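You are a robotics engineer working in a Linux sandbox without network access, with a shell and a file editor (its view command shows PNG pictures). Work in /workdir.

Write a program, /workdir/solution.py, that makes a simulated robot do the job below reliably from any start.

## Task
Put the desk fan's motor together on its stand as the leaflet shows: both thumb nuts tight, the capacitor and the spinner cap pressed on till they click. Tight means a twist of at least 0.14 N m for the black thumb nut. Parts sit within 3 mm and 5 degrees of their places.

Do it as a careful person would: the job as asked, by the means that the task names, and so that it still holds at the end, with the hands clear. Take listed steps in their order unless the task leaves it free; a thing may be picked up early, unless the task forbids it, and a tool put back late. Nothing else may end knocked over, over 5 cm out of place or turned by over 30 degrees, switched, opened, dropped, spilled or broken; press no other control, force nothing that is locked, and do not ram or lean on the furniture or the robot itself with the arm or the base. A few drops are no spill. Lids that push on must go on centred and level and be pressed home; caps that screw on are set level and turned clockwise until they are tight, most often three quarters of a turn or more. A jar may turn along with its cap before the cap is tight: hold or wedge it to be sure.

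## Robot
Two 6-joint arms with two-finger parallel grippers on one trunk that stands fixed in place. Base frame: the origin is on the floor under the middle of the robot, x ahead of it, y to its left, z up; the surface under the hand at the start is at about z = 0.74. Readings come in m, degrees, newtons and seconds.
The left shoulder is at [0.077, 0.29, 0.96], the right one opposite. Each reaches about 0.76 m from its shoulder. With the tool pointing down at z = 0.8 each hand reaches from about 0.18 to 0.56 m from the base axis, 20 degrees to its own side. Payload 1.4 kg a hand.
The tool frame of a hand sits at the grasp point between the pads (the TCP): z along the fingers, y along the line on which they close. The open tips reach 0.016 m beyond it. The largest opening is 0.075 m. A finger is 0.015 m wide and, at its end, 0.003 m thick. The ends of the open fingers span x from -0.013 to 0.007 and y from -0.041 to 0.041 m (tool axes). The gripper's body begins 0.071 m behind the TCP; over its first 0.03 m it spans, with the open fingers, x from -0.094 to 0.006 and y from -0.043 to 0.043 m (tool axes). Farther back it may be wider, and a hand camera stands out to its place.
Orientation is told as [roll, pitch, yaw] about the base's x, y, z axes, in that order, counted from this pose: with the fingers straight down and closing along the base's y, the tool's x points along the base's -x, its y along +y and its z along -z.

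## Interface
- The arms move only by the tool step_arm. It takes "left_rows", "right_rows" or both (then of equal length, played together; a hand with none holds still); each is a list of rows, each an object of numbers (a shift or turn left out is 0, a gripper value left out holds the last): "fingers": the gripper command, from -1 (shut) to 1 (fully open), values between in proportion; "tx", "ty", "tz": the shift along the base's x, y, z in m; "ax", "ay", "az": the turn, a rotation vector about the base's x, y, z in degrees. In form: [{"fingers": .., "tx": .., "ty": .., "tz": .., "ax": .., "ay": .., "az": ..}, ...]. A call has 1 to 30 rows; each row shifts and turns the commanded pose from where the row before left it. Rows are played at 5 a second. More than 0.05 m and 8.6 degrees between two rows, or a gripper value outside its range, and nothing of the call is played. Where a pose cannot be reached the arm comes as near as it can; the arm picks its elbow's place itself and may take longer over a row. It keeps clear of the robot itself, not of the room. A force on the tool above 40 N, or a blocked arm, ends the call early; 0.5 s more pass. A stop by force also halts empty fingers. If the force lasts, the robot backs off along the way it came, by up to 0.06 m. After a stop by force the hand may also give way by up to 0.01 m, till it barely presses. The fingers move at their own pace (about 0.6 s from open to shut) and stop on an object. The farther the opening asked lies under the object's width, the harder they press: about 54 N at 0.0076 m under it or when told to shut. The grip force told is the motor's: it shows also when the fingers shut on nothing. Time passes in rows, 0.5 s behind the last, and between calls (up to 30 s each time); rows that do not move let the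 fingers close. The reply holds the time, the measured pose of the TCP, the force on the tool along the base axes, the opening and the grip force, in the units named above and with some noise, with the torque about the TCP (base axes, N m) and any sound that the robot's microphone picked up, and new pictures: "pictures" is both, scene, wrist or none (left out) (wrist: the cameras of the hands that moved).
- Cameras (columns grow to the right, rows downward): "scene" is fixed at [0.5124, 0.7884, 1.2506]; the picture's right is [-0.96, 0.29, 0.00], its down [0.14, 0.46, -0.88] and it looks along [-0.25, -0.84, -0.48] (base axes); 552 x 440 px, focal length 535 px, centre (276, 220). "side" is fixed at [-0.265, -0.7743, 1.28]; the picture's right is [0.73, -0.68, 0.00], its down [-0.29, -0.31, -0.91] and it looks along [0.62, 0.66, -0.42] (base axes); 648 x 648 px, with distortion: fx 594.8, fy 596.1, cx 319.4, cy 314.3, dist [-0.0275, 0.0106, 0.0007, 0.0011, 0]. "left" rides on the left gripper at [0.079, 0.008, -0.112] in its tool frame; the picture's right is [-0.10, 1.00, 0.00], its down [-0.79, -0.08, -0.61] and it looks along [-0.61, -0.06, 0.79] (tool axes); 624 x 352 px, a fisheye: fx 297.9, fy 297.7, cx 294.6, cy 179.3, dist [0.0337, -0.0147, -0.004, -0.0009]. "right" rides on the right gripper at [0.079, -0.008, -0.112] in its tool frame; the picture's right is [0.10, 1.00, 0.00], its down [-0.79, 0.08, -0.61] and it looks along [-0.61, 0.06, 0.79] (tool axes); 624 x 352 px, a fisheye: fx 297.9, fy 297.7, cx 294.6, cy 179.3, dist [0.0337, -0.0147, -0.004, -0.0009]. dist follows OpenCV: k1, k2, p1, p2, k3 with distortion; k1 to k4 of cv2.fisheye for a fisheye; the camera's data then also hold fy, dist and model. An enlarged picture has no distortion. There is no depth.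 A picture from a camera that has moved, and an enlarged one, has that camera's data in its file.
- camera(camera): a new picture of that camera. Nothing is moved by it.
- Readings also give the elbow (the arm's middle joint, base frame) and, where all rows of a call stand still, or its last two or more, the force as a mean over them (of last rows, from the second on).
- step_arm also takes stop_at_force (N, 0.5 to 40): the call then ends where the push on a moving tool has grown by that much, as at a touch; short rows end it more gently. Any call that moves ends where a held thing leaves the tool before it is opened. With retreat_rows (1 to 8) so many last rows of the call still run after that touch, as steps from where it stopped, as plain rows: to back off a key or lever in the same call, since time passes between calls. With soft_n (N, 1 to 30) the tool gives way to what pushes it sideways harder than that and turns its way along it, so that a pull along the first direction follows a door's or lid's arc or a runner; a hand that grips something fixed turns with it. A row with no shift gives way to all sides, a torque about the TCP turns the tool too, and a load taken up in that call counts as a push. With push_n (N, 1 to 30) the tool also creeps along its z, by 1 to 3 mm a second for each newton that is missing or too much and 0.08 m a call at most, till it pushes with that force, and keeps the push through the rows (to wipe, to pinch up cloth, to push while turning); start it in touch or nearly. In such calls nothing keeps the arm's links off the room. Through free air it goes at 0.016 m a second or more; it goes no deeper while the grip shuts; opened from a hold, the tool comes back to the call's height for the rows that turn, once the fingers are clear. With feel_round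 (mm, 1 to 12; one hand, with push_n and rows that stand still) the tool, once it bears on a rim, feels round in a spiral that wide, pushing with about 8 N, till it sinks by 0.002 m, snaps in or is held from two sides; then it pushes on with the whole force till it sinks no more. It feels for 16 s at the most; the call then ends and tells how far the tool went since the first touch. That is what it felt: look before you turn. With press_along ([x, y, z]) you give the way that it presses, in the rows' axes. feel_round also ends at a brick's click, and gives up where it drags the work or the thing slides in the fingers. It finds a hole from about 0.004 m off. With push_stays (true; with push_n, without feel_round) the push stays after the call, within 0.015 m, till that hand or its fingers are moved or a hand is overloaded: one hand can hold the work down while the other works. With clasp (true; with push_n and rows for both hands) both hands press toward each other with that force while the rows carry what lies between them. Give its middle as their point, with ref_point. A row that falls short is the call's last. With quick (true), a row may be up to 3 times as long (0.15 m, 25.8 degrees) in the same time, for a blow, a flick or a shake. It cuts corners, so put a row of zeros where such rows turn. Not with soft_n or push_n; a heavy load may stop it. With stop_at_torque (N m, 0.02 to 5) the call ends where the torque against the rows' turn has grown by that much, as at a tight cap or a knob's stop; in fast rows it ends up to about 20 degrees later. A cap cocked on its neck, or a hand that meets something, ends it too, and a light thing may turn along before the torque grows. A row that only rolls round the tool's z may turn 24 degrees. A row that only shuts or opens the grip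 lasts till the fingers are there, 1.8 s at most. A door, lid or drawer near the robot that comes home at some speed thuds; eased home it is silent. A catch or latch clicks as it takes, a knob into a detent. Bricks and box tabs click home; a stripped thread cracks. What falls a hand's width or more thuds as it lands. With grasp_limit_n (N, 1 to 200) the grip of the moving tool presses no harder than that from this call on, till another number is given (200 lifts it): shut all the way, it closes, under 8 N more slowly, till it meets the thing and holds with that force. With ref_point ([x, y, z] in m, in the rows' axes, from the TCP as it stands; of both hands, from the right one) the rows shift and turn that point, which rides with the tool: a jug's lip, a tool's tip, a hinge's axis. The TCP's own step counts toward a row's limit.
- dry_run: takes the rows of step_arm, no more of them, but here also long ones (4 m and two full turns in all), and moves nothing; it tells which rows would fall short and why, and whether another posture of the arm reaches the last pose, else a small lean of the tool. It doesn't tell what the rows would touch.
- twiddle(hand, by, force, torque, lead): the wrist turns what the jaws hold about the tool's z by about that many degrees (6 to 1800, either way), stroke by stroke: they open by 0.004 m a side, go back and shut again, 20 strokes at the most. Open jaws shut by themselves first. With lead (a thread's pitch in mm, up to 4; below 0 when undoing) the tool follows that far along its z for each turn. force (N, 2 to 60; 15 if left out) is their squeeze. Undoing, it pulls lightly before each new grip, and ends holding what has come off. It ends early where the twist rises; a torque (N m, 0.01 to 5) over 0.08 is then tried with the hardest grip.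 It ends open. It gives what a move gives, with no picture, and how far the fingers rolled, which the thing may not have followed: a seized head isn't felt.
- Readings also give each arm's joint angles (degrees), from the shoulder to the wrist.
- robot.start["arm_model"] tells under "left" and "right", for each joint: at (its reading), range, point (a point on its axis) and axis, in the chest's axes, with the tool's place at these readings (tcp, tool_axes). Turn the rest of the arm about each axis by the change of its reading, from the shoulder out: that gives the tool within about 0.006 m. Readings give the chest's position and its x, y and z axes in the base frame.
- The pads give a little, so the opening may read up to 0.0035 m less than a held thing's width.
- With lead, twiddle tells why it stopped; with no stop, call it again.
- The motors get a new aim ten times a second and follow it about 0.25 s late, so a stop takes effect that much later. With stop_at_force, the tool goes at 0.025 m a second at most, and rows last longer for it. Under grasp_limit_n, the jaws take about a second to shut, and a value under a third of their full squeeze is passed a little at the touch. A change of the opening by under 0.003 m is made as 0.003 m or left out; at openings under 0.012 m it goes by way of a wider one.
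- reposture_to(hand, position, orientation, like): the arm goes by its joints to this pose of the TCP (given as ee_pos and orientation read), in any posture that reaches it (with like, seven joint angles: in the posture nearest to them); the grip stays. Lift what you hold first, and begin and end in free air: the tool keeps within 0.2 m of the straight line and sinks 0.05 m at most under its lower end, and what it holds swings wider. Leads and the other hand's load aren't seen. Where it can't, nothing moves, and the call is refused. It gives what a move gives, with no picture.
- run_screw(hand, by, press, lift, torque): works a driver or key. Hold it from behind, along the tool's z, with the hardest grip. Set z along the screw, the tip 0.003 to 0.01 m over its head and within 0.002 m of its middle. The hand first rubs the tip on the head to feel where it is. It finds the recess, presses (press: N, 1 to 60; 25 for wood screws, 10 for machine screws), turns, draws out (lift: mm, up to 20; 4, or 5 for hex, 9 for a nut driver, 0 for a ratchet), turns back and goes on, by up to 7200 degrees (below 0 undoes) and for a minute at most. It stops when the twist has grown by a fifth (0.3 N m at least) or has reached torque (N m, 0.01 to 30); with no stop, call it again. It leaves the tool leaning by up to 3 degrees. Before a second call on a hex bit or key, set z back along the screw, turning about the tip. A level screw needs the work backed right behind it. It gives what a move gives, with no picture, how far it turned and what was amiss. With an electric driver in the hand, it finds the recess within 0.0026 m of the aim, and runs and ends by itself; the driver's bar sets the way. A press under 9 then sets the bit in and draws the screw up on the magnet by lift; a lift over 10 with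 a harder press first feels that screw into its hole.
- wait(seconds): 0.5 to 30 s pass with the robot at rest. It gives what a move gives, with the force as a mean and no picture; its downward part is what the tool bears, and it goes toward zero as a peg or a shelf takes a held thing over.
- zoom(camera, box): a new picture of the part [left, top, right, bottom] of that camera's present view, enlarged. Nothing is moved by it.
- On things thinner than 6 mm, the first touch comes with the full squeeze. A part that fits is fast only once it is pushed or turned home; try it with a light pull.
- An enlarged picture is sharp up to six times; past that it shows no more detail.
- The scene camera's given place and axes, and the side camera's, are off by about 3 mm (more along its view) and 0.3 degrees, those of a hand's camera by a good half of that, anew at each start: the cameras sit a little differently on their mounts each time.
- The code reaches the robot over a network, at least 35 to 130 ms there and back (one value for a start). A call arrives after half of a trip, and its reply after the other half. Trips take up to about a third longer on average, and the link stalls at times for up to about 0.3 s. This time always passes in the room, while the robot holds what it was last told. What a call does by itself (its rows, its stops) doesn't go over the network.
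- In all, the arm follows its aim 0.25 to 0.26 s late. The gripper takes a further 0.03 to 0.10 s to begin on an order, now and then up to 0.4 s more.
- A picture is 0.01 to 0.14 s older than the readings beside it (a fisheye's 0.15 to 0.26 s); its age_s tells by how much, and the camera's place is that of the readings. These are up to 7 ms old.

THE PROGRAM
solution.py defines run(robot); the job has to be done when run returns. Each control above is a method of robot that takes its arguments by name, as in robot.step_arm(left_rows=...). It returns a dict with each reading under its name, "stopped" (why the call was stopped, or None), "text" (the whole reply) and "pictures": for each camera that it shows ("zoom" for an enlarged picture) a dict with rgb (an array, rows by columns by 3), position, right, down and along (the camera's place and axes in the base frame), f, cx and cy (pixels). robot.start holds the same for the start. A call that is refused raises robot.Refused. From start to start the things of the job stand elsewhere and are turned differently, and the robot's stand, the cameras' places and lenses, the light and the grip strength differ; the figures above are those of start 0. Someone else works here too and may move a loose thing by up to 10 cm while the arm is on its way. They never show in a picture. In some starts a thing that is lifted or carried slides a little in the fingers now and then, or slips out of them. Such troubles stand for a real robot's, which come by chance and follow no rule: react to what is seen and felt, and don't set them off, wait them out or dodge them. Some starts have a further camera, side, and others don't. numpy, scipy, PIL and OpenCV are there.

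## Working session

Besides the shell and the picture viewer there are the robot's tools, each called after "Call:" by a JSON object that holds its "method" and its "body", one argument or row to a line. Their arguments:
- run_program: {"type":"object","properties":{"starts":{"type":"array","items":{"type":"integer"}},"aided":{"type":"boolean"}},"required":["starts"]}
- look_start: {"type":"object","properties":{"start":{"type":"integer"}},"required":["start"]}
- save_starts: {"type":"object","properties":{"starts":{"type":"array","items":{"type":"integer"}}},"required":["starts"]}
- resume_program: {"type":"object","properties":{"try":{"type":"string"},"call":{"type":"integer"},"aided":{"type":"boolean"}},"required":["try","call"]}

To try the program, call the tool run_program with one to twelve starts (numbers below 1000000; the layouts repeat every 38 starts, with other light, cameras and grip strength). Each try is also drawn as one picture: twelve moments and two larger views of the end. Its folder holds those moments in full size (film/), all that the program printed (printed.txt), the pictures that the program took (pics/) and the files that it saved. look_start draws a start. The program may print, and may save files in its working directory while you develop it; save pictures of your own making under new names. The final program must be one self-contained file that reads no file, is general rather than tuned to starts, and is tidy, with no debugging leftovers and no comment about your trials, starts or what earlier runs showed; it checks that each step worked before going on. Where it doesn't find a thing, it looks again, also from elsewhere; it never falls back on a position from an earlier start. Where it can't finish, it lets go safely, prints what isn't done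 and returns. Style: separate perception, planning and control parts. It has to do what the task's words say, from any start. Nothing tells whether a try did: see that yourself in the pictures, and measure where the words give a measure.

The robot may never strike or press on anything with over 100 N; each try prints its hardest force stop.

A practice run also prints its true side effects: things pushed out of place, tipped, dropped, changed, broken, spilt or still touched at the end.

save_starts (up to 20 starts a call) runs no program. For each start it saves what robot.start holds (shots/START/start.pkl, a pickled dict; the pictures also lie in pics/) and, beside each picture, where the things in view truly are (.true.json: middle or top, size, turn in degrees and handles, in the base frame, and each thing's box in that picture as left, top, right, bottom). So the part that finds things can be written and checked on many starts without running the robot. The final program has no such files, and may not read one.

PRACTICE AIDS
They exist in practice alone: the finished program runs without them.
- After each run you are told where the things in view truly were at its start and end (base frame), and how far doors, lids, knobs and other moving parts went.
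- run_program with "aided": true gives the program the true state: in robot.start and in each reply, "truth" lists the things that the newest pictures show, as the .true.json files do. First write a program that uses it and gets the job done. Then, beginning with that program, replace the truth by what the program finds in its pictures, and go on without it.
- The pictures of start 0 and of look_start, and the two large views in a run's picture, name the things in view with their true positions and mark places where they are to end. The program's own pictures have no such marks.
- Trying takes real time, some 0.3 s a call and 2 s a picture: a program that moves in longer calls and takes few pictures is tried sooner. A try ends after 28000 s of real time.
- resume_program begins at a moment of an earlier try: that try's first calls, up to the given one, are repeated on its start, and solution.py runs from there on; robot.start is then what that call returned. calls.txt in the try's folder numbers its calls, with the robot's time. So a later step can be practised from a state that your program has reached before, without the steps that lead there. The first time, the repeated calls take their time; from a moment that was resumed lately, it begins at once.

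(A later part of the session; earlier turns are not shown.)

```bash
cd /workdir && cat src/35_world.py src/20_fit.py
```

```text
# ======================================================================================
# What is believed of the room
# ======================================================================================

KINDS = (STAND, SMALL_BOARD, LARGE_BOARD, BUSH, STATOR, ROTOR, COLLAR, SHELL, NUT, NUT, CAPACITOR, BLADE, CAP)
STATES = 2 * 28 + 6 * len(KINDS)


class Room:
    pose = np.eye(4)

    def slopes(self, point):
        return np.zeros((6, STATES))


ROOM = Room()


def read_pose(readings, side):
    rotation = Rotation.from_euler("xyz", readings[side + "_orientation"], degrees=True).as_matrix()
    return pose(readings[side + "_ee_pos"], rotation @ TOOL_DOWN)


class Hand:
    """An arm's joint readings (q), its opening, its camera's place on it and what it holds."""

    def __init__(self, side, start, states):
        self.side, self.states = side, states
        self.chain = Chain(start["arm_model"][side], np.array(start["chest position"]))
        self.model = TrueArm(self.chain)
        self.base = self.chain.points[0]
        self.lens = Picture(start["pictures"][side])
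        self.told_mount = inverse(read_pose(start, side)) @ self.lens.pose
        self.mount = self.told_mount
        self.q, self.gap = self.chain.solve(read_pose(start, side)), start[side + "_finger_gap"]
        self.q_when_seen = self.q
        self.load, self.width = None, 0.0

    @property
    def pose(self):
        return self.model.forward(self.q)

    def bodies(self):
        T = self.pose
        return [(hand_shape(self.gap), T), (CAMERA_BODY, T)]

    def slopes(self, point):
        out = np.zeros((6, STATES))
        out[:, self.states] = self.model.slopes(self.q, point)
        return out

    def correct(self, step):
        self.model.errors += step[self.states]


class Thing:
    """A thing of the job. Its pose is kept in the frame of its parent: the room, the stand or a hand.

    While it is missing, that pose is where it was last known to be. Tried are the tool's poses at which it was not to be had.
    """

    def __init__(self, kind, states):
        self.kind, self.shape, self.states = kind, kind.shape, states
        self.parent, self.local = ROOM, None
        self.missing, self.fitted, self.tried = True, False, []

    @property
    def found(self):
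        return self.local is not None

    @property
    def pose(self):
        return self.parent.pose @ self.local

    @property
    def centre(self):
        return carry(self.pose, self.kind.middle)

    def slopes(self, point):
        out = self.parent.slopes(point)
        out[:, self.states] = lever(point - self.pose[:3, 3]) @ both(self.parent.pose[:3, :3])
        return out

    def correct(self, step):
        if self.found:
            self.local = nudged(self.local, step[self.states])


class World:
    """A Kalman filter over the errors of both arms and the poses of the things."""

    def __init__(self, start):
        self.hands = [Hand(side, start, slice(28 * k, 28 * k + 28)) for k, side in enumerate(("left", "right"))]
        self.things = [Thing(kind, slice(56 + 6 * k, 62 + 6 * k)) for k, kind in enumerate(KINDS)]
        self.landmarks, self.parts = self.things[:3], self.things[3:]
        self.stand, *self.boards = self.landmarks
        self.workplace = np.array([(0.25, -0.55), (0.68, 0.5)])
        self.keep_out, self.fixtures = [(UNKNOWN_TABLE, np.eye(4))], [(ROBOT_SHELF, np.eye(4))]
        self.covariance = np.diag(np.r_[np.tile(self.hands[0].model.doubt, 2), np.zeros(STATES - 56)] ** 2)

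    def of_kind(self, kind):
        return [thing for thing in self.things if thing.kind is kind]

    def loose_parts(self, *left_out):
        return [part for part in self.parts if part.found and part.parent is ROOM and part not in left_out]

    def mark_out(self):
        """Sets the workplace round the boards. Behind them stand the leaflet and things that are not part of the job."""
        small, large = (board.centre for board in self.boards)
        self.workplace = np.array([(small[0] - 0.195, large[1] - 0.22), (small[0] + 0.18, small[1] + 0.12)])
        behind = max(carry(thing.pose, thing.shape.hull)[:, 0].max() for thing in self.landmarks)
        self.fixtures[1:] = [(LEAFLET, pose((behind + 8 * MM, small[1], 0))), (CLOTH, pose(small * (1, 1, 0)))]

    def bodies(self, *left_out):
        return [(thing.shape, thing.pose) for thing in self.things if thing.found and thing not in left_out]

    def around(self, thing, T):
        """The other things as they would stand if this one were at T."""
        return [(other.shape, T @ other.local if other.parent is thing else other.pose)
                for other in self.things if other.found and not other.missing and other is not thing]

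    def place(self, thing, parent, T, doubt):
        """Starts afresh with the thing at T on its parent; doubt is a covariance in the room's axes."""
        thing.parent, thing.local, thing.missing = parent, inverse(parent.pose) @ T, False
        self.covariance[thing.states, :] = self.covariance[:, thing.states] = 0
        self.loosen(thing, doubt)

    def place_flat(self, thing, T, shift, spin):
        """Starts afresh with a thing that stands on the table."""
        flat = pose((*T[:2, 3], TABLE), yawed(heading(T[:3, 0])))
        self.place(thing, ROOM, flat, doubt_of((shift, shift, 0.3 * MM), 0.05, spin))

    def sits(self, thing, seat):
        """Whether a part is on its seat, or a nut on the thread over it."""
        T, nut = inverse(self.stand.pose) @ thing.pose, thing.kind is NUT
        x, y, z = carry(T, thing.kind.middle) - carry(seat, thing.kind.middle)
        tilt = min(tilt_of(T), 180 - tilt_of(T)) if thing.kind.two_way else tilt_of(T)
        return np.hypot(x, y) < 2.8 * MM and -3 * MM < z < (8 if nut else 2) * MM and tilt < (10 if nut else 4.5)

    def loosen(self, thing, doubt, pivot=None):
        """Allows for a shift of the thing and a turn about the pivot, or else about its middle."""
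        slopes = both(thing.parent.pose[:3, :3].T) @ lever(thing.pose[:3, 3] - (thing.centre if pivot is None else pivot))
        self.covariance[thing.states, thing.states] += slopes @ doubt @ slopes.T

    def rest_flat(self, thing):
        """Takes in that a thing stands flat on the table or on a board, if it looks so."""
        T = thing.pose
        flat = turned_about(T, thing.centre, swing(T[:3, 2], UP * np.sign(T[2, 2])))
        drop = min((level - lowest(thing.shape, flat) for level in (TABLE, BOARD_TOP)), key=abs)
        if thing.kind is not ROTOR and abs(drop) < 3 * MM and abs(T[2, 2]) > np.cos(np.radians(2.5)):
            self.observe(thing, ROOM, raised(flat, drop), np.linalg.inv(doubt_of((1, 1, 0.3 * MM), 0.25, 1000)))

    def _slopes(self, thing, observer):
        point = thing.pose[:3, 3]
        return thing.slopes(point) - observer.slopes(point)

    def doubt(self, thing, observer):
        """Covariance of the thing's pose as it would show to the observer."""
        slopes = self._slopes(thing, observer)
        return slopes @ self.covariance @ slopes.T

    def forget_play(self, hand):
        """The farther an arm has moved since its last picture, the less is known of the play in it."""
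        kept = np.exp(-0.03 - np.abs(hand.q - hand.q_when_seen).sum() / np.radians(50))
        play = np.arange(STATES)[hand.states][TrueArm.PLAY]
        hand.model.errors[TrueArm.PLAY] *= kept
        self.covariance[play, :] *= kept
        self.covariance[:, play] *= kept
        self.covariance[play, play] += (1 - kept ** 2) * TrueArm.PLAY_SIZE ** 2
        hand.q_when_seen = hand.q

    def observe(self, thing, observer, T, information):
        """Takes in that the thing shows at T from where the observer is believed to be."""
        seen, axes = inverse(observer.pose) @ T, observer.pose[:3, :3]
        done = np.zeros(STATES)
        for _ in range(3):
            turned = both(observer.pose[:3, :3] @ axes.T)
            weight, slopes = turned @ information @ turned.T, self._slopes(thing, observer)
            shared = self.covariance @ slopes.T
            gain = shared @ np.linalg.solve(weight @ slopes @ shared + np.eye(6), weight)
            step = gain @ (twist_between(thing.pose, observer.pose @ seen) + slopes @ done) - done
            for item in self.hands + self.things:
                item.correct(step)
            done += step
        self.covariance -= gain @ shared.T
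        self.covariance = (self.covariance + self.covariance.T) / 2
# ======================================================================================
# Perception
# ======================================================================================

class Picture:
    """A picture with its lens and the pose of its camera (x right, y down, z ahead)."""

    def __init__(self, data):
        self.rgb = data.get("rgb")
        axes = np.array([data["right"], data["down"], data["along"]], float).T
        self.pose = pose(data["position"], Rotation.from_matrix(axes).as_matrix())
        self.focal = np.array([data["f"], data.get("fy", data["f"])], float)
        self.centre = np.array([data["cx"], data["cy"]], float) - 0.5
        self.fisheye = data.get("model") == "fisheye"
        self.dist = np.array(data.get("dist", np.zeros(5)), float)
        self.size = np.array(self.rgb.shape[1::-1])
        self.blockers = []
        self._gradients = {}

    @property
    def eye(self):
        return self.pose[:3, 3]

    def _bend(self, r):
        """Distance from the picture's centre, in focal lengths, of a ray r = tan(angle) off the axis."""
        k = self.dist
        if self.fisheye:
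            a = np.arctan(r)
            return a * (1 + k[0] * a ** 2 + k[1] * a ** 4 + k[2] * a ** 6 + k[3] * a ** 8)
        return r * (1 + k[0] * r ** 2 + k[1] * r ** 4)

    def project(self, points):
        local = (np.atleast_2d(points) - self.eye) @ self.pose[:3, :3]
        flat = local[:, :2] / np.maximum(local[:, 2:], 1e-4)
        r = np.maximum(np.linalg.norm(flat, axis=1, keepdims=True), 1e-9)
        return self.centre + self.focal * flat * self._bend(r) / r

    def rays(self, pixels):
        flat = (np.atleast_2d(pixels) - self.centre) / self.focal
        bent = np.maximum(np.linalg.norm(flat, axis=1, keepdims=True), 1e-9)
        table = np.tan(np.linspace(0, 1.4, 4000))
        r = np.interp(bent, self._bend(table), table)
        return unit(np.c_[flat * r / bent, np.ones(len(flat))]) @ self.pose[:3, :3].T

    def at_height(self, pixels, z):
        """Where the rays through these pixels meet the level z."""
        rays = self.rays(pixels)
        return self.eye + rays * (z - self.eye[2]) / np.minimum(rays[:, 2:], -0.02)

    def contains(self, pixels, margin=2):
        return np.all((pixels >= margin) & (pixels <= self.size - 1 - margin), axis=1)

    def pixels_per_metre(self, point):
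        across = unit(np.cross(point - self.eye, self.pose[:3, 1]))
        return float(np.linalg.norm(np.diff(self.project([point, point + MM * across]), axis=0)) / MM)

    def hidden(self, points, others=()):
        """Whether the hands or the other things, as (shape, pose), hide these points."""
        result = np.zeros(len(points), bool)
        for shape, T in list(self.blockers) + list(others):
            back = inverse(T)
            result |= shape.blocks(carry(back, points), carry(back, self.eye))
        return result

    def gradients(self, blur=1.0):
        """Products of the colour gradients (xx, xy, yy), in units of the picture's grain."""
        if blur not in self._gradients:
            image = cv2.GaussianBlur(np.sqrt(self.rgb.astype(np.float32) + 12), (0, 0), blur)
            gx = cv2.Scharr(image, cv2.CV_32F, 1, 0, scale=1 / 32)
            gy = cv2.Scharr(image, cv2.CV_32F, 0, 1, scale=1 / 32)
            tensor = np.dstack([(gx * gx).sum(2), (gx * gy).sum(2), (gy * gy).sum(2)])
            grain = max(np.percentile(tensor[::3, ::3, 0] + tensor[::3, ::3, 2], 35), (0.025 / blur) ** 2)
            self._gradients[blur] = (tensor / grain).astype(np.float32)
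        return self._gradients[blur]


def edge_strength(tensor, normals):
    """From 0 to 1: how clearly the picture has an edge across these normals. Also the plain gradient."""
    nx, ny = normals[..., 0], normals[..., 1]
    across = np.maximum(tensor[..., 0] * nx * nx + 2 * tensor[..., 1] * nx * ny + tensor[..., 2] * ny * ny, 1e-9)
    aligned = across / (tensor[..., 0] + tensor[..., 2] + 1e-6)
    return across / (across + 12.0) * np.clip((aligned - 0.7) / 0.2, 0, 1), np.sqrt(across)


class Outline:
    """The edges of a shape at a pose as they would show in a picture."""

    def __init__(self, picture, shape, T, others=(), most=700):
        index = shape.edges_seen_from(carry(inverse(T), picture.eye))
        pixels = picture.project(carry(T, shape.points[index]))
        whole = shape.lengths[index].sum()
        index = index[picture.contains(pixels, 3)]
        index = index[~picture.hidden(carry(T, shape.points[index]), others)]
        self.share = shape.lengths[index].sum() / max(whole, 1e-9)
        self.index = index[::1 + len(index) // most]
        self.picture, self.shape = picture, shape
        self.place(T)

    def place(self, T):
        self.points = carry(T, self.shape.points[self.index])
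        self.pixels = self.picture.project(self.points)
        tangents = self.shape.tangents[self.index] @ T[:3, :3].T
        along = self.picture.project(self.points + 1e-4 * tangents) - self.pixels
        self.normals = unit(along[:, ::-1] * (1, -1))
        self.weights = np.linalg.norm(along, axis=1) / 1e-4 * self.shape.lengths[self.index]

    def slopes(self):
        """How far each edge point moves across its edge, in pixels for a metre along each axis."""
        moved = [self.picture.project(self.points + 1e-4 * axis) - self.pixels for axis in np.eye(3)]
        return np.einsum("kij,ij->ik", np.array(moved), self.normals) / 1e-4

    def matches(self, reach, blur=1.0):
        """Offsets and strengths of the picture's edges along each normal, within reach pixels."""
        steps = np.arange(-np.ceil(reach) - 1, np.ceil(reach) + 1.1, max(0.5, blur / 2))
        grid = (self.pixels[:, None] + steps[None, :, None] * self.normals[:, None]).astype(np.float32)
        tensor = cv2.remap(self.picture.gradients(blur), grid[..., 0], grid[..., 1], cv2.INTER_LINEAR)
        strength, size = edge_strength(tensor, self.normals[:, None])
        before, here, after = size[:, :-2], size[:, 1:-1], size[:, 2:]
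        peak = (here > before) & (here >= after)
        finer = 0.5 * (before - after) / np.minimum(before - 2 * here + after, -1e-9)
        strength = np.where(peak, strength[:, 1:-1] * (here / (size.max(1, keepdims=True) + 1e-9)) ** 0.3, 0)
        offsets = steps[1:-1] + np.where(peak, finer, 0) * (steps[1] - steps[0])
        best = np.argsort(-strength, axis=1)[:, :4]
        return np.take_along_axis(offsets, best, 1), np.take_along_axis(strength, best, 1)

    def support(self, tolerance=1.2):
        """For each edge point, from 0 to 1: how well the picture bears it out."""
        offsets, strength = self.matches(3 * tolerance)
        return (strength * np.exp(-0.5 * (offsets / tolerance) ** 2)).max(1)

    def explained(self):
        """The length in pixels of the picture's edges that lie on the outline, less some for those that are missing."""
        canvas, support = np.zeros(self.picture.size[::-1], np.float32), self.support()
        halves = self.normals[:, ::-1] * (0.5, -0.5) * self.weights[:, None]
        for k in np.argsort(support):
            ends = np.round(4 * (self.pixels[k] + (halves[k], -halves[k]))).astype(int).tolist()
            cv2.line(canvas, *ends, float(support[k]) - 0.35, 2, shift=2)
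        return float(canvas.sum()) / 3


class Fit:
    """A pose found in pictures, how well its edges are borne out (score, 0 to 1), the share of them
    that is in view, and the information matrix of its twist."""

    def __init__(self, T, score=0.0, share=0.0, information=None):
        self.pose, self.score, self.share = T, score, share
        self.information = np.zeros((6, 6)) if information is None else information


def fit_edges(pictures, shape, T, reach, belief=None, others=()):
    """Moves the shape from the pose T, which is up to reach (m) off, onto the edges in the pictures.

    belief is (pose, information matrix): what is known of the pose without the pictures.
    """
    believed, firmness = belief or (T, np.linalg.inv(doubt_of(0.03, 15)))
    scales = [picture.pixels_per_metre(T[:3, 3]) for picture in pictures]
    widths = [max(reach * max(scales) / 2, 1.5)]
    while widths[-1] > 0.9:
        widths.append(max(widths[-1] * 0.55, 0.8))
    outlines, information = [], np.zeros((6, 6))
    for stage, widest in enumerate(widths + [0.8]):
        if stage % 2 == 0 or stage == len(widths):
            outlines = [Outline(picture, shape, T, others) for picture in pictures]
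        terms = []
        for outline, scale in zip(outlines, scales):
            if len(outline.index) < 8:
                continue
            width = max(widest * scale / max(scales), 0.8)
            outline.place(T)
            slopes = outline.slopes()
            jacobian = np.c_[slopes, np.cross(outline.points - T[:3, 3], slopes)]
            terms.append((jacobian, outline.weights, width, *outline.matches(2.5 * width, 2.0 if width > 4 else 1.0)))
        if not terms:
            return Fit(T)
        twist, lead = np.zeros(6), twist_between(T, believed)
        for _ in range(8):
            information, pull = np.zeros((6, 6)), firmness @ lead
            for jacobian, weights, width, offsets, strength in terms:
                odds = strength * np.exp(-0.5 * ((offsets - (jacobian @ twist)[:, None]) / width) ** 2)
                odds *= (weights / (12 * width ** 2) / (odds.sum(1) + 0.15))[:, None]
                information += jacobian.T @ (jacobian * odds.sum(1)[:, None])
                pull += jacobian.T @ (odds * offsets).sum(1)
            twist = np.linalg.solve(information + firmness, pull)
        T = nudged(T, twist)
    outlines = [outline for outline in outlines if len(outline.index) >= 8]
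    for outline in outlines:
        outline.place(T)
    score = np.average(np.concatenate([outline.support() for outline in outlines]),
                       weights=np.concatenate([outline.weights for outline in outlines]))
    return Fit(T, float(score), max(outline.share for outline in outlines), information)


def slide_outlines(picture, shape, guesses, reach, others=(), keep=4, grain=0.5 * MM):
    """Slides the outline of each guess over the picture by up to reach (m); gives the best poses."""
    scale = picture.pixels_per_metre(guesses[0][:3, 3])
    cell = max(2, int(round(grain * scale)))
    span = int(np.ceil(reach * scale / cell))
    tensor = picture.gradients(1.0 if cell < 4 else 2.0)
    maps = []
    for angle in np.arange(12) * np.pi / 12:
        strength, size = edge_strength(tensor, np.array([np.cos(angle), np.sin(angle)], np.float32))
        strength = cv2.dilate(strength * size / (size + 4), np.ones((cell + 1, cell + 1), np.uint8))
        strength = cv2.GaussianBlur(strength[cell // 2::cell, cell // 2::cell], (0, 0), 0.7)
        maps.append(np.pad(strength - 0.6 * cv2.blur(strength, (11, 11)), span + 1))
    found = []
    for T in guesses:
        outline = Outline(picture, shape, T, others, most=260)
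        if len(outline.index) < 12:
            continue
        bins = np.round(np.arctan2(outline.normals[:, 1], outline.normals[:, 0]) * 12 / np.pi).astype(int) % 12
        total = np.zeros((2 * span + 1, 2 * span + 1), np.float32)
        for (u, v), k, weight in zip((outline.pixels // cell).astype(int) + 1, bins, outline.weights):
            total += np.float32(weight) * maps[k][v:v + 2 * span + 1, u:u + 2 * span + 1]
        v, u = np.unravel_index(total.argmax(), total.shape)
        old, new = picture.rays(picture.project(T[:3, 3]) + [(0, 0), ((u - span) * cell, (v - span) * cell)])
        moved = pose(picture.eye + new * np.linalg.norm(T[:3, 3] - picture.eye), swing(old, new) @ T[:3, :3])
        found.append((total.max() / outline.weights.sum() * outline.share ** 0.3, moved))
    return [T for _, T in sorted(found, key=lambda item: -item[0])[:keep]]
```

```bash
cd /workdir && cat dev/harness.py dev/full.py dev/ck.py dev/t_site.py dev/t_room.py dev/sub.py; ls runs | tail -15; ls runs/037_start0 | head -60
```

```text
# ---------------- development harness ----------------
import os, pickle, time, traceback, sys
np.set_printoptions(precision=2, suppress=True, linewidth=220)
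SC = np.r_[[1000] * 3, [57.3] * 3]
NAMES = {STAND: 'blue motor stand', SMALL_BOARD: 'small fan parts board', LARGE_BOARD: 'large fan parts board', BUSH: 'bronze bush', STATOR: 'wound stator', ROTOR: 'rotor with its shaft', COLLAR: 'red fibre collar', SHELL: 'front motor shell', NUT: 'black thumb nut', CAPACITOR: 'yellow run capacitor', BLADE: 'teal fan blade', CAP: 'white spinner cap'}
class Dev:
    n = 0; pics = 0; log = None; t0 = time.time(); truth = []; sim = 0; depth = 0; job = None; known = {}
def say(*a):
    if Dev.log is None: Dev.log = open('dev.txt', 'w')
    print('[%d %.0f]' % (Dev.n, Dev.sim), *a, file=Dev.log, flush=True)
class Logged:
    def __init__(s, robot): s._r = robot; s.start = robot.start; s.Refused = robot.Refused; Dev.truth = robot.start.get('truth', [])
    def __getattr__(s, name):
        def call(**kw):
            Dev.n += 1
            rep = getattr(s._r, name)(**kw)
            if rep.get('truth'):
                Dev.truth = rep['truth']
                for nm in {t['name'] for t in Dev.truth}: Dev.known[nm] = [t for t in Dev.truth if t['name'] == nm]
            if 'time_s' in rep:
                Dev.sim = rep['time_s']
                h = 'left' if 'left_rows' in kw or kw.get('hand') == 'left' else 'right'
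                std = ('time_s', 'left_', 'right_', 'chest', 'left joints', 'right joints', 'truth')
                ex = [l[:260] for l in rep['text'].split('\n') if l and not l.startswith(std)]
                rows = kw.get(h + '_rows', [])
                say('  ', name[:4], h[0], len(rows), {k: v for k, v in kw.items() if 'rows' not in k} or '', np.round(np.array(rep[h + '_ee_pos']) * 1000, 1), 'F', rep[h + '_force'], 'M', rep[h + '_moment'], 'g %.1f' % (rep[h + '_finger_gap'] * 1000), rep['stopped'] or '', ex or '')
            return rep
        return call
def overlay(pic, shape, T, others, name):
    im = pic.rgb.copy(); o = Outline(pic, shape, T, others, most=1500)
    if len(o.index):
        for u, q in zip(o.pixels, o.support()):
            cv2.circle(im, tuple(int(x) for x in u * 16), 9, (0, 255, 0) if q > 0.4 else (255, 0, 255), -1, cv2.LINE_AA, 4)
    Dev.pics += 1; os.makedirs('ov', exist_ok=True)
    cv2.putText(im, '%d %s' % (Dev.n, name), (4, 18), 0, 0.6, (255, 255, 0), 2)
    cv2.imwrite('ov/%04d_%04d.jpg' % (Dev.n, Dev.pics), im[..., ::-1], [cv2.IMWRITE_JPEG_QUALITY, 80])
def hook(cls, name):
    def deco(g):
        f = getattr(cls, name); setattr(cls, name, lambda self, *a, **k: g(f, self, *a, **k))
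    return deco
def short(x):
    if isinstance(x, Thing): return x.kind.name
    if isinstance(x, Hand): return x.side
    if isinstance(x, Arm): return x.hand.side
    if isinstance(x, Reach): return 'Reach(steep %.0f w %.0f open %.0f at %s)' % (steepness(x.pose), x.width * 1000, x.opening * 1000, x.pose[:3, 3] * 1000)
    if isinstance(x, (list, tuple)): return '(' + ' '.join(map(short, x[:6])) + ')'
    if isinstance(x, np.ndarray): return str(x * 1000) if x.ndim == 1 else 'T%s' % (x[..., :3, 3].reshape(-1)[:3] * 1000)
    if isinstance(x, (float, np.floating)): return '%.3g' % x
    return str(x) if isinstance(x, (int, str, bool, np.bool_, type(None))) else type(x).__name__
def trace(cls, *names):
    for name in names:
        @hook(cls, name)
        def _(f, self, *a, name=name, **k):
            t = time.process_time(); say('>' + name, *map(short, a)); r = f(self, *a, **k); say('<' + name, short(r), 'cpu %.1f' % (time.process_time() - t)); return r
def keep_case(eyes, picture, thing, fit):
    os.makedirs('cases', exist_ok=True); kinds = [k.shape for k in KINDS]
    d = dict(jpg=cv2.imencode('.png', picture.rgb)[1], pose=picture.pose, focal=picture.focal, centre=picture.centre, fisheye=picture.fisheye, dist=picture.dist, kind=KINDS.index(thing.kind), T=thing.pose, fit=fit.pose, score=fit.score,
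             doubt=eyes.world.doubt(thing, picture.hand), others=[(kinds.index(s), T) for s, T in eyes.world.around(thing, thing.pose)], hands=[(h.gap, h.pose, h is picture.hand) for h in eyes.world.hands], held=thing.parent is picture.hand)
    pickle.dump(d, open('cases/%04d_%04d.pkl' % (Dev.n, Dev.pics), 'wb'))
@hook(Eyes, 'match')
def _(f, self, picture, thing):
    t = time.process_time(); fit = f(self, picture, thing)
    if fit.score < 0.75 and thing.kind.seats or fit.score < 0.5: keep_case(self, picture, thing, fit)
    D = self.world.doubt(thing, picture.hand); W = sober(fit, thing, picture.eye); y = twist_between(thing.pose, fit.pose); chi = y @ np.linalg.solve(W @ D + np.eye(6), W @ y)
    say('match', thing.kind.name, 'score %.2f share %.2f' % (fit.score, fit.share), 'inn', twist_between(thing.pose, fit.pose) * SC, 'sd', np.sqrt(np.diag(self.world.doubt(thing, picture.hand))) * SC, 'chi %.0f t %.1f' % (chi, time.process_time() - t))
    if fit.score < 0.62 or thing.kind.seats: overlay(picture, thing.shape, fit.pose, self.world.around(thing, thing.pose), '%s %.2f' % (thing.kind.name, fit.score))
    return fit
@hook(Eyes, 'identify')
def _(f, self, picture, thing, *a):
    t = time.process_time(); fit = f(self, picture, thing, *a)
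    say('identify', thing.kind.name, 'score %.2f share %.2f tilt %.0f' % (fit.score, fit.share, tilt_of(fit.pose)), carry(fit.pose, thing.kind.middle) * 1000, 't %.1f' % (time.process_time() - t))
    overlay(picture, thing.shape, fit.pose, self.world.around(thing, fit.pose), 'id %s %.2f' % (thing.kind.name, fit.score))
    return fit
@hook(Eyes, 'take_up')
def _(f, self, picture, thing, fit):
    f(self, picture, thing, fit); say('FOUND', thing.kind.name, carry(thing.pose, thing.shape.centre) * 1000, 'tilt %.0f' % tilt_of(thing.pose), truth_of(thing.kind))
@hook(Colours, 'sightings')
def _(f, self, evidence, kind, *a):
    r = f(self, evidence, kind, *a); say('sightings', kind.name, [('%.2f' % s, (T[:2, 3] * 1000).round().tolist()) for s, T in r if s > 0.2]); return r
@hook(Arm, 'glide')
def _(f, self, T, *a, **k):
    e0 = twist_between(self.hand.pose, T); f(self, T, *a, **k)
    say('     glide', e0[:3] * 1000, '->', twist_between(T, self.hand.pose) * SC, 'lag', np.degrees(self.aim - self.hand.q), k.get('push', ''))
def tell(s, tag):
    T = inverse(s.stand.pose @ s.placed) @ s.thing.pose
    say('OFFSET', s.thing.kind.name, tag, (inverse(s.stand.pose) @ s.thing.pose - s.placed)[:3, 3] * 1000, 'mouth %.0f tilt %.2f spin %.2f' % (s.mouth * 1000, tilt_of(T), heading(T[:3, 0])), 'goal', (s.goal(s.height()) - s.hand.pose)[:2, 3] * 1000)
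for c_, n_ in ((Seating, 'look'), (Seating, 'stir'), (Seating, 'sink'), (Snapping, 'press'), (Clipping, 'enter')):
    @hook(c_, n_)
    def _(f, self, *a, name=n_):
        if name != 'look': tell(self, 'before ' + name)
        r = f(self, *a); tell(self, 'after %s %s' % (name, r)); return r
@hook(Screwing, 'look')
def _(f, self):
    r = f(self); say('NUT height %.2f' % (self.height() * 1000), r, truth_of(NUT)); return r
@hook(World, 'sits')
def _(f, self, thing, seat):
    r = f(self, thing, seat); say('SITS', thing.kind.name, r, (carry(inverse(self.stand.pose), thing.centre) - carry(seat, thing.kind.middle)) * 1000, 'tilt %.1f' % tilt_of(thing.pose), truth_of(thing.kind)); return r
def truth_of(kind): return ['TRUE %s yaw %s tilt %s z %s' % (t['centre'], t.get('yaw'), t.get('tilt'), t.get('foot_top_z')) for t in Dev.known.get(NAMES[kind], [])]
trace(Search, 'survey', 'find', 'inspect', 'confirm'); trace(Crew, 'gaze'); trace(Planner, 'next_move', 'release', 'sites', 'stroke'); trace(Screwing, 'tighten', 'run')
trace(Job, 'take', 'put_down', 'insert', 'slide_stand', 'withdraw'); trace(Eyes, 'read_label'); trace(Arm, 'rise', 'haul')
@hook(Job, 'recover')
def _(f, self):
    say('RECOVER', repr(self.trouble), ' < '.join(x.name for x in traceback.extract_tb(self.trouble.__traceback__)[::-1] if x.name not in ('_', '<lambda>'))); return f(self)
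@hook(Job, 'mount')
def _(f, self, thing, step):
    k = self.world.parts.index(thing)
    if not os.path.exists('ck_%d.pkl' % k): snapshot(self, k)
    say('MOUNT', k, thing.kind.name); f(self, thing, step); say('DONE', k, thing.kind.name)
FIX = [ROBOT_SHELF, LEAFLET, CLOTH, SOCKET]
def snapshot(job, name):
    w = job.world; items = [ROOM] + w.hands + w.things
    d = dict(n=Dev.n, P=w.covariance, parked=[a in job.crew.parked for a in job.crew.arms], fixtures=[(FIX.index(s), T) for s, T in w.fixtures], workplace=w.workplace,
             start={k: v for k, v in Dev.start.items()},
             hands=[dict(errors=h.model.errors, trail=h.model.trail, mount=h.mount, q=h.q, gap=h.gap, qs=h.q_when_seen, load=h.load and items.index(h.load), width=h.width, arm={k: v for k, v in vars(a).items() if k not in ('robot', 'hand', 'planner')}) for h, a in zip(w.hands, job.crew.arms)],
             things=[(items.index(t.parent), t.local, t.missing, t.fitted) for t in w.things])
    pickle.dump(d, open('ck_%s.pkl' % name, 'wb')); say('CHECKPOINT', name, 'call', Dev.n)
def begin(robot, ck=None):
    robot = Logged(robot)
    if ck is None:
        Dev.start = robot.start; return Job(robot)
    d = pickle.load(open(ck, 'rb')); Dev.start = robot.start = d['start']; Dev.n = d['n']; job = Job(robot); w = job.world; items = [ROOM] + w.hands + w.things
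    w.covariance = d['P']; job.crew.parked = {a for a, p in zip(job.crew.arms, d['parked']) if p}; w.workplace = d['workplace']; w.keep_out = []
    w.fixtures = [(FIX[k], T) for k, T in d['fixtures']]
    for h, a, x in zip(w.hands, job.crew.arms, d['hands']):
        h.model.errors, h.model.trail, h.mount, h.q, h.gap, h.q_when_seen, h.width = x['errors'], x['trail'], x['mount'], x['q'], x['gap'], x['qs'], x['width']
        vars(a).update(x['arm']); h.load = x['load'] and items[x['load']]
    for t, (p, local, missing, fitted) in zip(w.things, d['things']): t.parent, t.local, t.missing, t.fitted = items[p], local, missing, fitted
    return job
def go_on(job, last=9):
    for thing, step in list(zip(job.world.parts, STEPS))[:last + 1]:
        if not thing.fitted and not job.persist(10, job.mount, thing, step): break
    job.persist(3, job.withdraw); print('left', [p.kind.name for p in job.world.parts if not p.fitted])
def guarded(body):
    def run(robot):
        try: body(robot)
        except Exception: say(traceback.format_exc()); print(traceback.format_exc()[-900:])
        print('calls', Dev.n, 'sim', Dev.sim, 'real %.0f cpu %.0f' % (time.time() - Dev.t0, time.process_time()))
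    return run
@guarded
def run(robot):
    begin(robot).run()
from lib import *
exec(open('/workdir/dev/harness.py').read().split("class Logged")[0]); SC = np.r_[[1000] * 3, [57.3] * 3]
def world_of(ck):
    d = pickle.load(open(ck, 'rb')); w = World(d['start']); items = [ROOM] + w.hands + w.things; FIX = [ROBOT_SHELF, LEAFLET, CLOTH, SOCKET]
    w.covariance = d['P']; w.workplace = d['workplace']; w.keep_out = []; w.fixtures = [(FIX[k], T) for k, T in d['fixtures']]
    for h, x in zip(w.hands, d['hands']):
        h.model.errors, h.model.trail, h.mount, h.q, h.gap, h.q_when_seen, h.width = x['errors'], x['trail'], x['mount'], x['q'], x['gap'], x['qs'], x['width']; h.load = x['load'] and items[x['load']]
    for t, (p, local, missing, fitted) in zip(w.things, d['things']): t.parent, t.local, t.missing, t.fitted = items[p], local, missing, fitted
    return w
exec(open('/workdir/dev/ck.py').read())
for s in (23,28):
    w=world_of('/workdir/runs/037_start%d/ck_0.pkl'%s); pl=Planner(w)
    here=w.stand.pose; print(here[:3,3],heading(here[:3,0]), 'site cost',pl.site_cost(here), w.workplace)
    plate=[(STAND.shape,np.eye(4))]
    for o in pl.obstacles(w.stand): print('  ',o[2].round(3),o[3].round(3),gaps(here[None],plate,[o],0.03,0.0)*1000)
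exec(open('/workdir/dev/ck.py').read())
def table(run,k,side=0):
    w=world_of('/workdir/runs/%s/ck_%d.pkl'%(run,k)); pl=Planner(w); hand=w.hands[side]; thing=w.parts[k]; step=STEPS[k]; kind=thing.kind
    print(run,kind.name,'stand',w.stand.pose[:2,3],heading(w.stand.pose[:3,0]))
    obs=pl.obstacles(*w.boards,thing)
    yaws=np.arange(0,360,5) if not kind.fold else np.arange(0,360,90)+ (heading(w.stand.pose[:3,0]))
    for lean in range(-30,50,10):
        R=tool_rotation(yaws,lean); p=carry(w.stand.pose@step.seat,(kind.holds[0]+step.short)*UP)
        P=pose(p-R@PAD,R); room=gaps(P,bare_hand(kind.widths[0]+6*MM),obs,0.006,0.0); st=np.maximum(pl.strain(hand,P),0.7*pl.strain(hand,raised(P,kind.mouth+0.014-step.short)))
        print('%3d'%lean,''.join('.' if not np.isfinite(s) else ('x' if r<0 else str(int(r*1000))) for r,s in zip(room,st)), ''.join('.' if not np.isfinite(s) else str(min(int(s),9)) for s in st))
if __name__=='__main__':
    table('037_start0',0); table('037_start8',0); table('037_start28',0); table('037_start8',7); table('037_start8',7,1); table('037_start20',9)
def sub(f, a, b):
    f = '/workdir/src/' + f; s = open(f).read(); assert s.count(a) == 1, (f, a, s.count(a)); open(f, 'w').write(s.replace(a, b))
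035_start4
035_start8
036_start4
037_start0
037_start1
037_start13
037_start18
037_start20
037_start22
037_start23
037_start28
037_start34
037_start37
037_start4
037_start8
calls.txt
cases
ck_0.pkl
ck_1.pkl
ck_2.pkl
ck_3.pkl
ck_4.pkl
ck_5.pkl
ck_6.pkl
ck_7.pkl
ck_8.pkl
ck_9.pkl
dev.txt
film
film.png
ov
pics
printed.txt
solution.py
```

```bash
cd /workdir && cat src/30_kin.py; grep -n -E "MOUNT|DONE|RECOVER|next_move|release|Setback" runs/037_start0/dev.txt | head -90 | cut -c1-200
```

```text
# ======================================================================================
# Arm model
# ======================================================================================

TOOL_DOWN = np.diag([-1.0, 1.0, -1.0])


def tool_rotation(yaw, lean=0.0):
    """The tool's axes with the fingers down and leaning away from the camera, then turned by yaw."""
    return turns(UP, np.radians(yaw)) @ turns([0, -1.0, 0], np.radians(lean)) @ TOOL_DOWN


class Chain:
    """The arm as its motors know it: a turning base, three parallel joints and a wrist of two.

    Joint angles are in radians; all methods take one of a kind or a stack.
    """

    def __init__(self, model, chest):
        real = [k for k, axis in enumerate(model["axis"]) if np.linalg.norm(axis) > 0.5]
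        self.real = real
        self.at = np.radians(model["at"])[real]
        self.limits = np.radians(model["range"])[real]
        self.points = np.array(model["point"])[real] + chest
        self.axes = unit(np.array(model["axis"])[real])
        self.tool = pose(np.array(model["tcp"]) + chest,
                         Rotation.from_matrix(np.array(model["tool_axes"]).T).as_matrix())
        self.outward = np.cross(self.axes[1], UP)
        wrist = self.points[4] + self.axes[4] * ((self.points[5] - self.points[4]) @ self.axes[4])
        self.wrist = carry(inverse(self.tool), wrist)
        plane = (np.vstack([self.points[1:4], wrist]) - self.points[0]) @ (self.outward + 1j * UP)
        self.shoulder, self.links = plane[0], np.diff(plane)

    def frames(self, q):
        """The tool's pose, and a point on each joint's axis and its direction."""
        q = np.asarray(q, float)
        T, points, axes = np.broadcast_to(np.eye(4), q.shape[:-1] + (4, 4)), [], []
        for k, (point, axis) in enumerate(zip(self.points, self.axes)):
            points.append(carry(T, point))
            axes.append(T[..., :3, :3] @ axis)
            rotation = turns(axis, q[..., k] - self.at[k])
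            T = T @ pose(point - rotation @ point, rotation)
        return T @ self.tool, np.stack(points, -2), np.stack(axes, -2)

    def forward(self, q):
        return self.frames(q)[0]

    def solve(self, T):
        """Joint angles for a tool pose, elbow up, whatever the limits; nan beyond the arm's length."""
        def angle(a, b, axis):
            return np.arctan2(np.cross(a, b) @ axis, np.sum(a * b, -1) - (a @ axis) * (b @ axis))

        pitch, side, roll = self.axes[3:]
        wrist = carry(T, self.wrist) - self.points[0]
        base = angle(self.outward, wrist, self.axes[0])
        rest = turns(self.axes[0], -base) @ T[..., :3, :3] @ self.tool[:3, :3].T
        pointing = rest @ roll
        level = np.cross(side, pitch) * np.sign(np.cross(side, pitch) @ roll)
        aside = (np.arcsin(np.clip(pointing @ pitch, -1, 1)) * np.sign(np.cross(side, level) @ pitch)
                 - angle(level, roll, side))
        bow = angle(turns(side, aside) @ roll, pointing, pitch)
        spin = angle(side, turns(side, -aside) @ turns(pitch, -bow) @ rest @ side, roll)
        upper, fore, hand = self.links
        span = np.hypot(wrist[..., 0], wrist[..., 1]) + 1j * wrist[..., 2] - self.shoulder - hand * np.exp(-1j * bow)
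        cosine = (abs(span) ** 2 + abs(upper) ** 2 - abs(fore) ** 2) / (2 * abs(span) * abs(upper))
        raised = abs(upper) * np.exp(1j * (np.angle(span) + np.arccos(np.where(np.abs(cosine) < 1, cosine, np.nan))))
        with np.errstate(invalid="ignore"):
            first, second = -np.angle(raised / upper), -np.angle((span - raised) / fore)
        q = self.at + np.stack([base, first, second - first, bow - second, aside, spin], -1)
        middle = self.limits.mean(1)
        return middle + wrap(q - middle, 2 * np.pi)

    def elbow_room(self, q):
        """How far the hand is from the robot's shelf, from the arm's foot and from the upper arm."""
        T, points, _ = self.frames(q)
        balls = carry(T, [(0.074, 0, -0.131), (-0.028, 0, -0.06), (-0.06, 0, -0.08)])
        shelf = np.linalg.norm(balls - np.clip(balls, (-0.1, -0.42, 0.81), (0.15, 0.42, 0.86)), axis=-1)
        foot = distance_to_line(balls, self.points[0] - 0.04 * UP, self.points[0] + 0.045 * UP) - 0.022
        upper = distance_to_line(balls, points[..., 1:2, :], points[..., 2:3, :]) - 0.031
        return (np.minimum(shelf, np.minimum(foot, upper)) - (0.039, 0.08, 0.08)).min(-1)

    def slack(self, q):
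        """How far, in degrees, the posture is from a joint's limit, the stretched elbow and the robot itself."""
        stretched = self.at[2] + np.angle(self.links[1] / self.links[0])
        margins = np.minimum(q - self.limits[:, 0], self.limits[:, 1] - q).min(-1)
        margins = np.degrees(np.minimum(margins, (q[..., 2] - stretched) / 2 - 0.1))
        return np.nan_to_num(np.minimum(margins, self.elbow_room(q) / (2 * MM) - 2), nan=-90.0)

    def loads(self, q):
        """The torques of the arm's own weight on its joints (N m)."""
        T, points, axes = self.frames(q)
        centres = [(points[..., k, :] + points[..., k + 1, :]) / 2 for k in range(1, 5)] + [carry(T, (-0.035, 0, -0.1))]
        torques = np.zeros(np.shape(q))
        for last, (mass, centre) in enumerate(zip((1.3, 1.0, 0.45, 0.4, 0.75), centres), 2):
            moments = np.cross(centre[..., None, :] - points[..., :last, :], -9.81 * mass * UP)
            torques[..., :last] += np.sum(moments * axes[..., :last, :], -1)
        return torques


class TrueArm:
    """Where the tool really is for given joint readings.

    Its errors: the joints' zeros (6), their give under the arm's weight (4), the play in them, which
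    changes as they move (6), the place of the base (6) and that of the tool on the wrist (6).
    The first joint bears no weight, so it trails its motor by its backlash either way.
    """

    ZERO, GIVE, PLAY, BASE, TOOL = slice(0, 6), slice(6, 10), slice(10, 16), slice(16, 22), slice(22, 28)
    PLAY_SIZE = np.radians([0.06, 0.05, 0.05, 0.12, 0.12, 0.12])
    BACKLASH = np.radians(0.12)

    def __init__(self, chain):
        self.chain, self.trail = chain, 0.0
        self.errors = np.zeros(28)
        self.errors[self.GIVE] = np.radians([0.03, 0.03, 0.5, 0.4])
        self.doubt = np.r_[np.radians([1.5, 0.6, 1.0, 3.0, 1.3, 2.6, 0.05, 0.12, 0.45, 0.5]), self.PLAY_SIZE,
                           np.array([6, 4, 3]) * MM, np.radians([0.25, 0.35, 0.1]),
                           np.full(3, 0.6 * MM), np.radians([0.2] * 3)]

    def _bent(self, q):
        bend = self.errors[self.ZERO] + self.errors[self.PLAY]
        return bend + np.r_[0, self.errors[self.GIVE], 0] * self.chain.loads(q) - self.trail * np.eye(6)[0]

    def follow(self, motion):
        """Takes note of a motion of the joints."""
        self.trail = float(np.clip(self.trail + motion[0], -self.BACKLASH, self.BACKLASH))

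    def _ends(self):
        foot = self.chain.points[0]
        return nudged(pose(foot), self.errors[self.BASE]) @ pose(-foot), nudged(np.eye(4), self.errors[self.TOOL])

    def forward(self, q):
        base, tool = self._ends()
        return base @ self.chain.forward(q + self._bent(q)) @ tool

    def solve(self, T):
        """The joint readings at which the tool is really at T."""
        base, tool = self._ends()
        real = self.chain.solve(inverse(base) @ T @ inverse(tool))
        return real - self._bent(real - self._bent(real))

    def slopes(self, q, point):
        """The twist, at a point that rides with the tool, for a unit of each error."""
        T, points, axes = self.chain.frames(q + self._bent(q))
        joints = np.r_[np.cross(axes, point - points).T, axes.T]
        return np.c_[joints, (joints * self.chain.loads(q))[:, 1:5], joints, lever(point - points[0]),
                     lever(point - T[:3, 3]) @ both(T[:3, :3])]

105:[37 104] MOUNT 0 bush
117:[40 110] >next_move bush T[ 0.  0. 18.] 0 (seat on its foot seat at a slant on its side as it is)
118:[40 110] <next_move (left Reach(steep 0 w 14 open 26 at [342.41 156.31 773.51]) seat) cpu 2.7
136:[48 127] >release left 0.014 Goal
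137:[48 127] <release None cpu 0.1
138:[48 127] RECOVER Unsure('the bush cannot go on as it is held') insert < mount < persist
144:[49 129] >release left 0.014 Goal
145:[49 129] <release Reach(steep 1 w 14 open 20 at [366.71 129.99 763.73]) cpu 0.2
151:[52 133] RECOVER Blocked('the arm was stopped') _send < play < glide < put_down < recover < persist
158:[55 137] MOUNT 0 bush
190:[64 154] >next_move bush T[ 0.  0. 18.] 0 (seat on its foot seat at a slant on its side as it is)
191:[64 154] <next_move (left Reach(steep 40 w 14 open 26 at [343.51 139.04 759.07]) on its foot) cpu 1.1
207:[71 169] >release left 0.014 Goal
208:[71 169] <release Reach(steep 34 w 14 open 20 at [215.57 -28.31 761.11]) cpu 0.1
233:[82 195] >next_move bush T[ 0.  0. 18.] 0 (seat seat at a slant on its foot on its side as it is)
234:[82 195] <next_move (right Reach(steep 15 w 14 open 26 at [213.31 -37.95 764.92]) seat) cpu 2.2
254:[91 218] >release right 0.014 Goal
255:[91 218] <release None cpu 0.1
256:[91 218] RECOVER Unsure('the bush cannot go on as it is held') insert < mount < persist
262:[92 221] >release right 0.014 Goal
263:[92 221] <release Reach(steep 15 w 14 open 20 at [ 403.8  -178.73  763.46]) cpu 0.1
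279:[99 234] MOUNT 0 bush
291:[102 236] >next_move bush T[ 0.  0. 18.] 0 (seat on its foot seat at a slant on its side as it is)
292:[102 236] <next_move (right Reach(steep 0 w 14 open 26 at [ 404.02 -182.21  765.52]) seat) cpu 1.5
308:[109 250] >release right 0.014 Goal
309:[109 250] <release Reach(steep 0 w 14 open 20 at [353.31  -8.9  783.81]) cpu 0.1
372:[135 296] DONE 0 bush
374:[135 296] MOUNT 1 stator
384:[138 301] >next_move stator T[ 0.  0. 37.] 0 (seat on its foot seat at a slant on its side as it is)
385:[138 301] <next_move (right Reach(steep 10 w 62 open 74 at [ 236.21 -223.89  774.96]) seat) cpu 0.4
397:[144 321] RECOVER Blocked('the arm was stopped') _send < play < glide < rise < fetch < mount < persist
404:[147 324] MOUNT 1 stator
426:[153 337] >next_move stator T[ 0.  0. 37.] 0 (seat on its foot seat at a slant on its side as it is)
427:[153 337] <next_move (right Reach(steep 9 w 62 open 74 at [ 241.15 -223.29  773.07]) seat) cpu 0.4
445:[161 356] >release right 0.062 Goal
446:[161 356] <release Reach(steep 5 w 62 open 68 at [353.26  -6.57 795.28]) cpu 0.0
475:[174 377] DONE 1 stator
477:[174 377] MOUNT 2 rotor
490:[178 385] >next_move rotor T[ 0.  0. 22.] 0 (seat on its foot seat at a slant on its side as it is)
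491:[178 385] <next_move (left Reach(steep 0 w 8 open 20 at [434.99 225.46 818.88]) seat) cpu 0.5
507:[185 405] >release left 0.008 Goal
508:[185 405] <release Reach(steep 0 w 8 open 14 at [353.27  -8.69 828.15]) cpu 0.1
533:[196 421] DONE 2 rotor
535:[196 421] MOUNT 3 collar
561:[205 442] >next_move collar T[ 0.   0.  56.2] 0.006 (seat on its foot seat at a slant on its side as it is)
562:[205 442] <next_move (left Reach(steep 50 w 14 open 26 at [411.96 313.72 757.53]) on its foot) cpu 0.9
578:[212 456] >release left 0.014 Goal
579:[212 456] <release None cpu 0.0
580:[212 456] >release left 0.014 Goal
581:[212 456] <release None cpu 0.0
582:[212 456] >release left 0.014 Goal
583:[212 456] <release None cpu 0.0
584:[212 456] >release left 0.014 Goal
585:[212 456] <release None cpu 0.0
586:[212 456] >release left 0.014 Goal
587:[212 456] <release None cpu 0.0
588:[212 456] >release left 0.014 Goal
589:[212 456] <release None cpu 0.0
590:[212 456] >release left 0.014 Goal
591:[212 456] <release Reach(steep 50 w 14 open 20 at [392.68 191.96 766.39]) cpu 0.1
615:[222 475] >next_move collar T[ 0.   0.  56.2] 0.006 (seat seat at a slant on its foot on its side as it is)
616:[222 475] <next_move (left Reach(steep 50 w 14 open 26 at [390.56 191.84 765.77]) on its foot) cpu 0.9
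634:[230 490] >release left 0.014 Goal
635:[230 490] <release None cpu 0.0
636:[230 490] >release left 0.014 Goal
637:[230 490] <release None cpu 0.0
638:[230 490] >release left 0.014 Goal
639:[230 490] <release None cpu 0.0
640:[230 490] >release left 0.014 Goal
641:[230 490] <release None cpu 0.0
642:[230 490] >release left 0.014 Goal
643:[230 490] <release None cpu 0.0
644:[230 490] >release left 0.014 Goal
645:[230 490] <release None cpu 0.0
646:[230 490] >release left 0.014 Goal
647:[230 490] <release Reach(steep 50 w 14 open 20 at [391.84 192.08 764.86]) cpu 0.1
670:[240 505] >next_move collar T[ 0.   0.  56.2] 0.006 (seat seat at a slant on its foot on its side as it is)
671:[240 505] <next_move (left Reach(steep 51 w 14 open 26 at [391.61 192.48 765.78]) on its foot) cpu 0.8
689:[248 520] >release left 0.014 Goal
690:[248 520] <release None cpu 0.0
691:[248 520] >release left 0.014 Goal
692:[248 520] <release None cpu 0.0
693:[248 520] >release left 0.014 Goal
694:[248 520] <release None cpu 0.0
695:[248 520] >release left 0.014 Goal
696:[248 520] <release None cpu 0.0
697:[248 520] >release left 0.014 Goal
698:[248 520] <release None cpu 0.0
699:[248 520] >release left 0.014 Goal
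700:[248 520] <release None cpu 0.0
```

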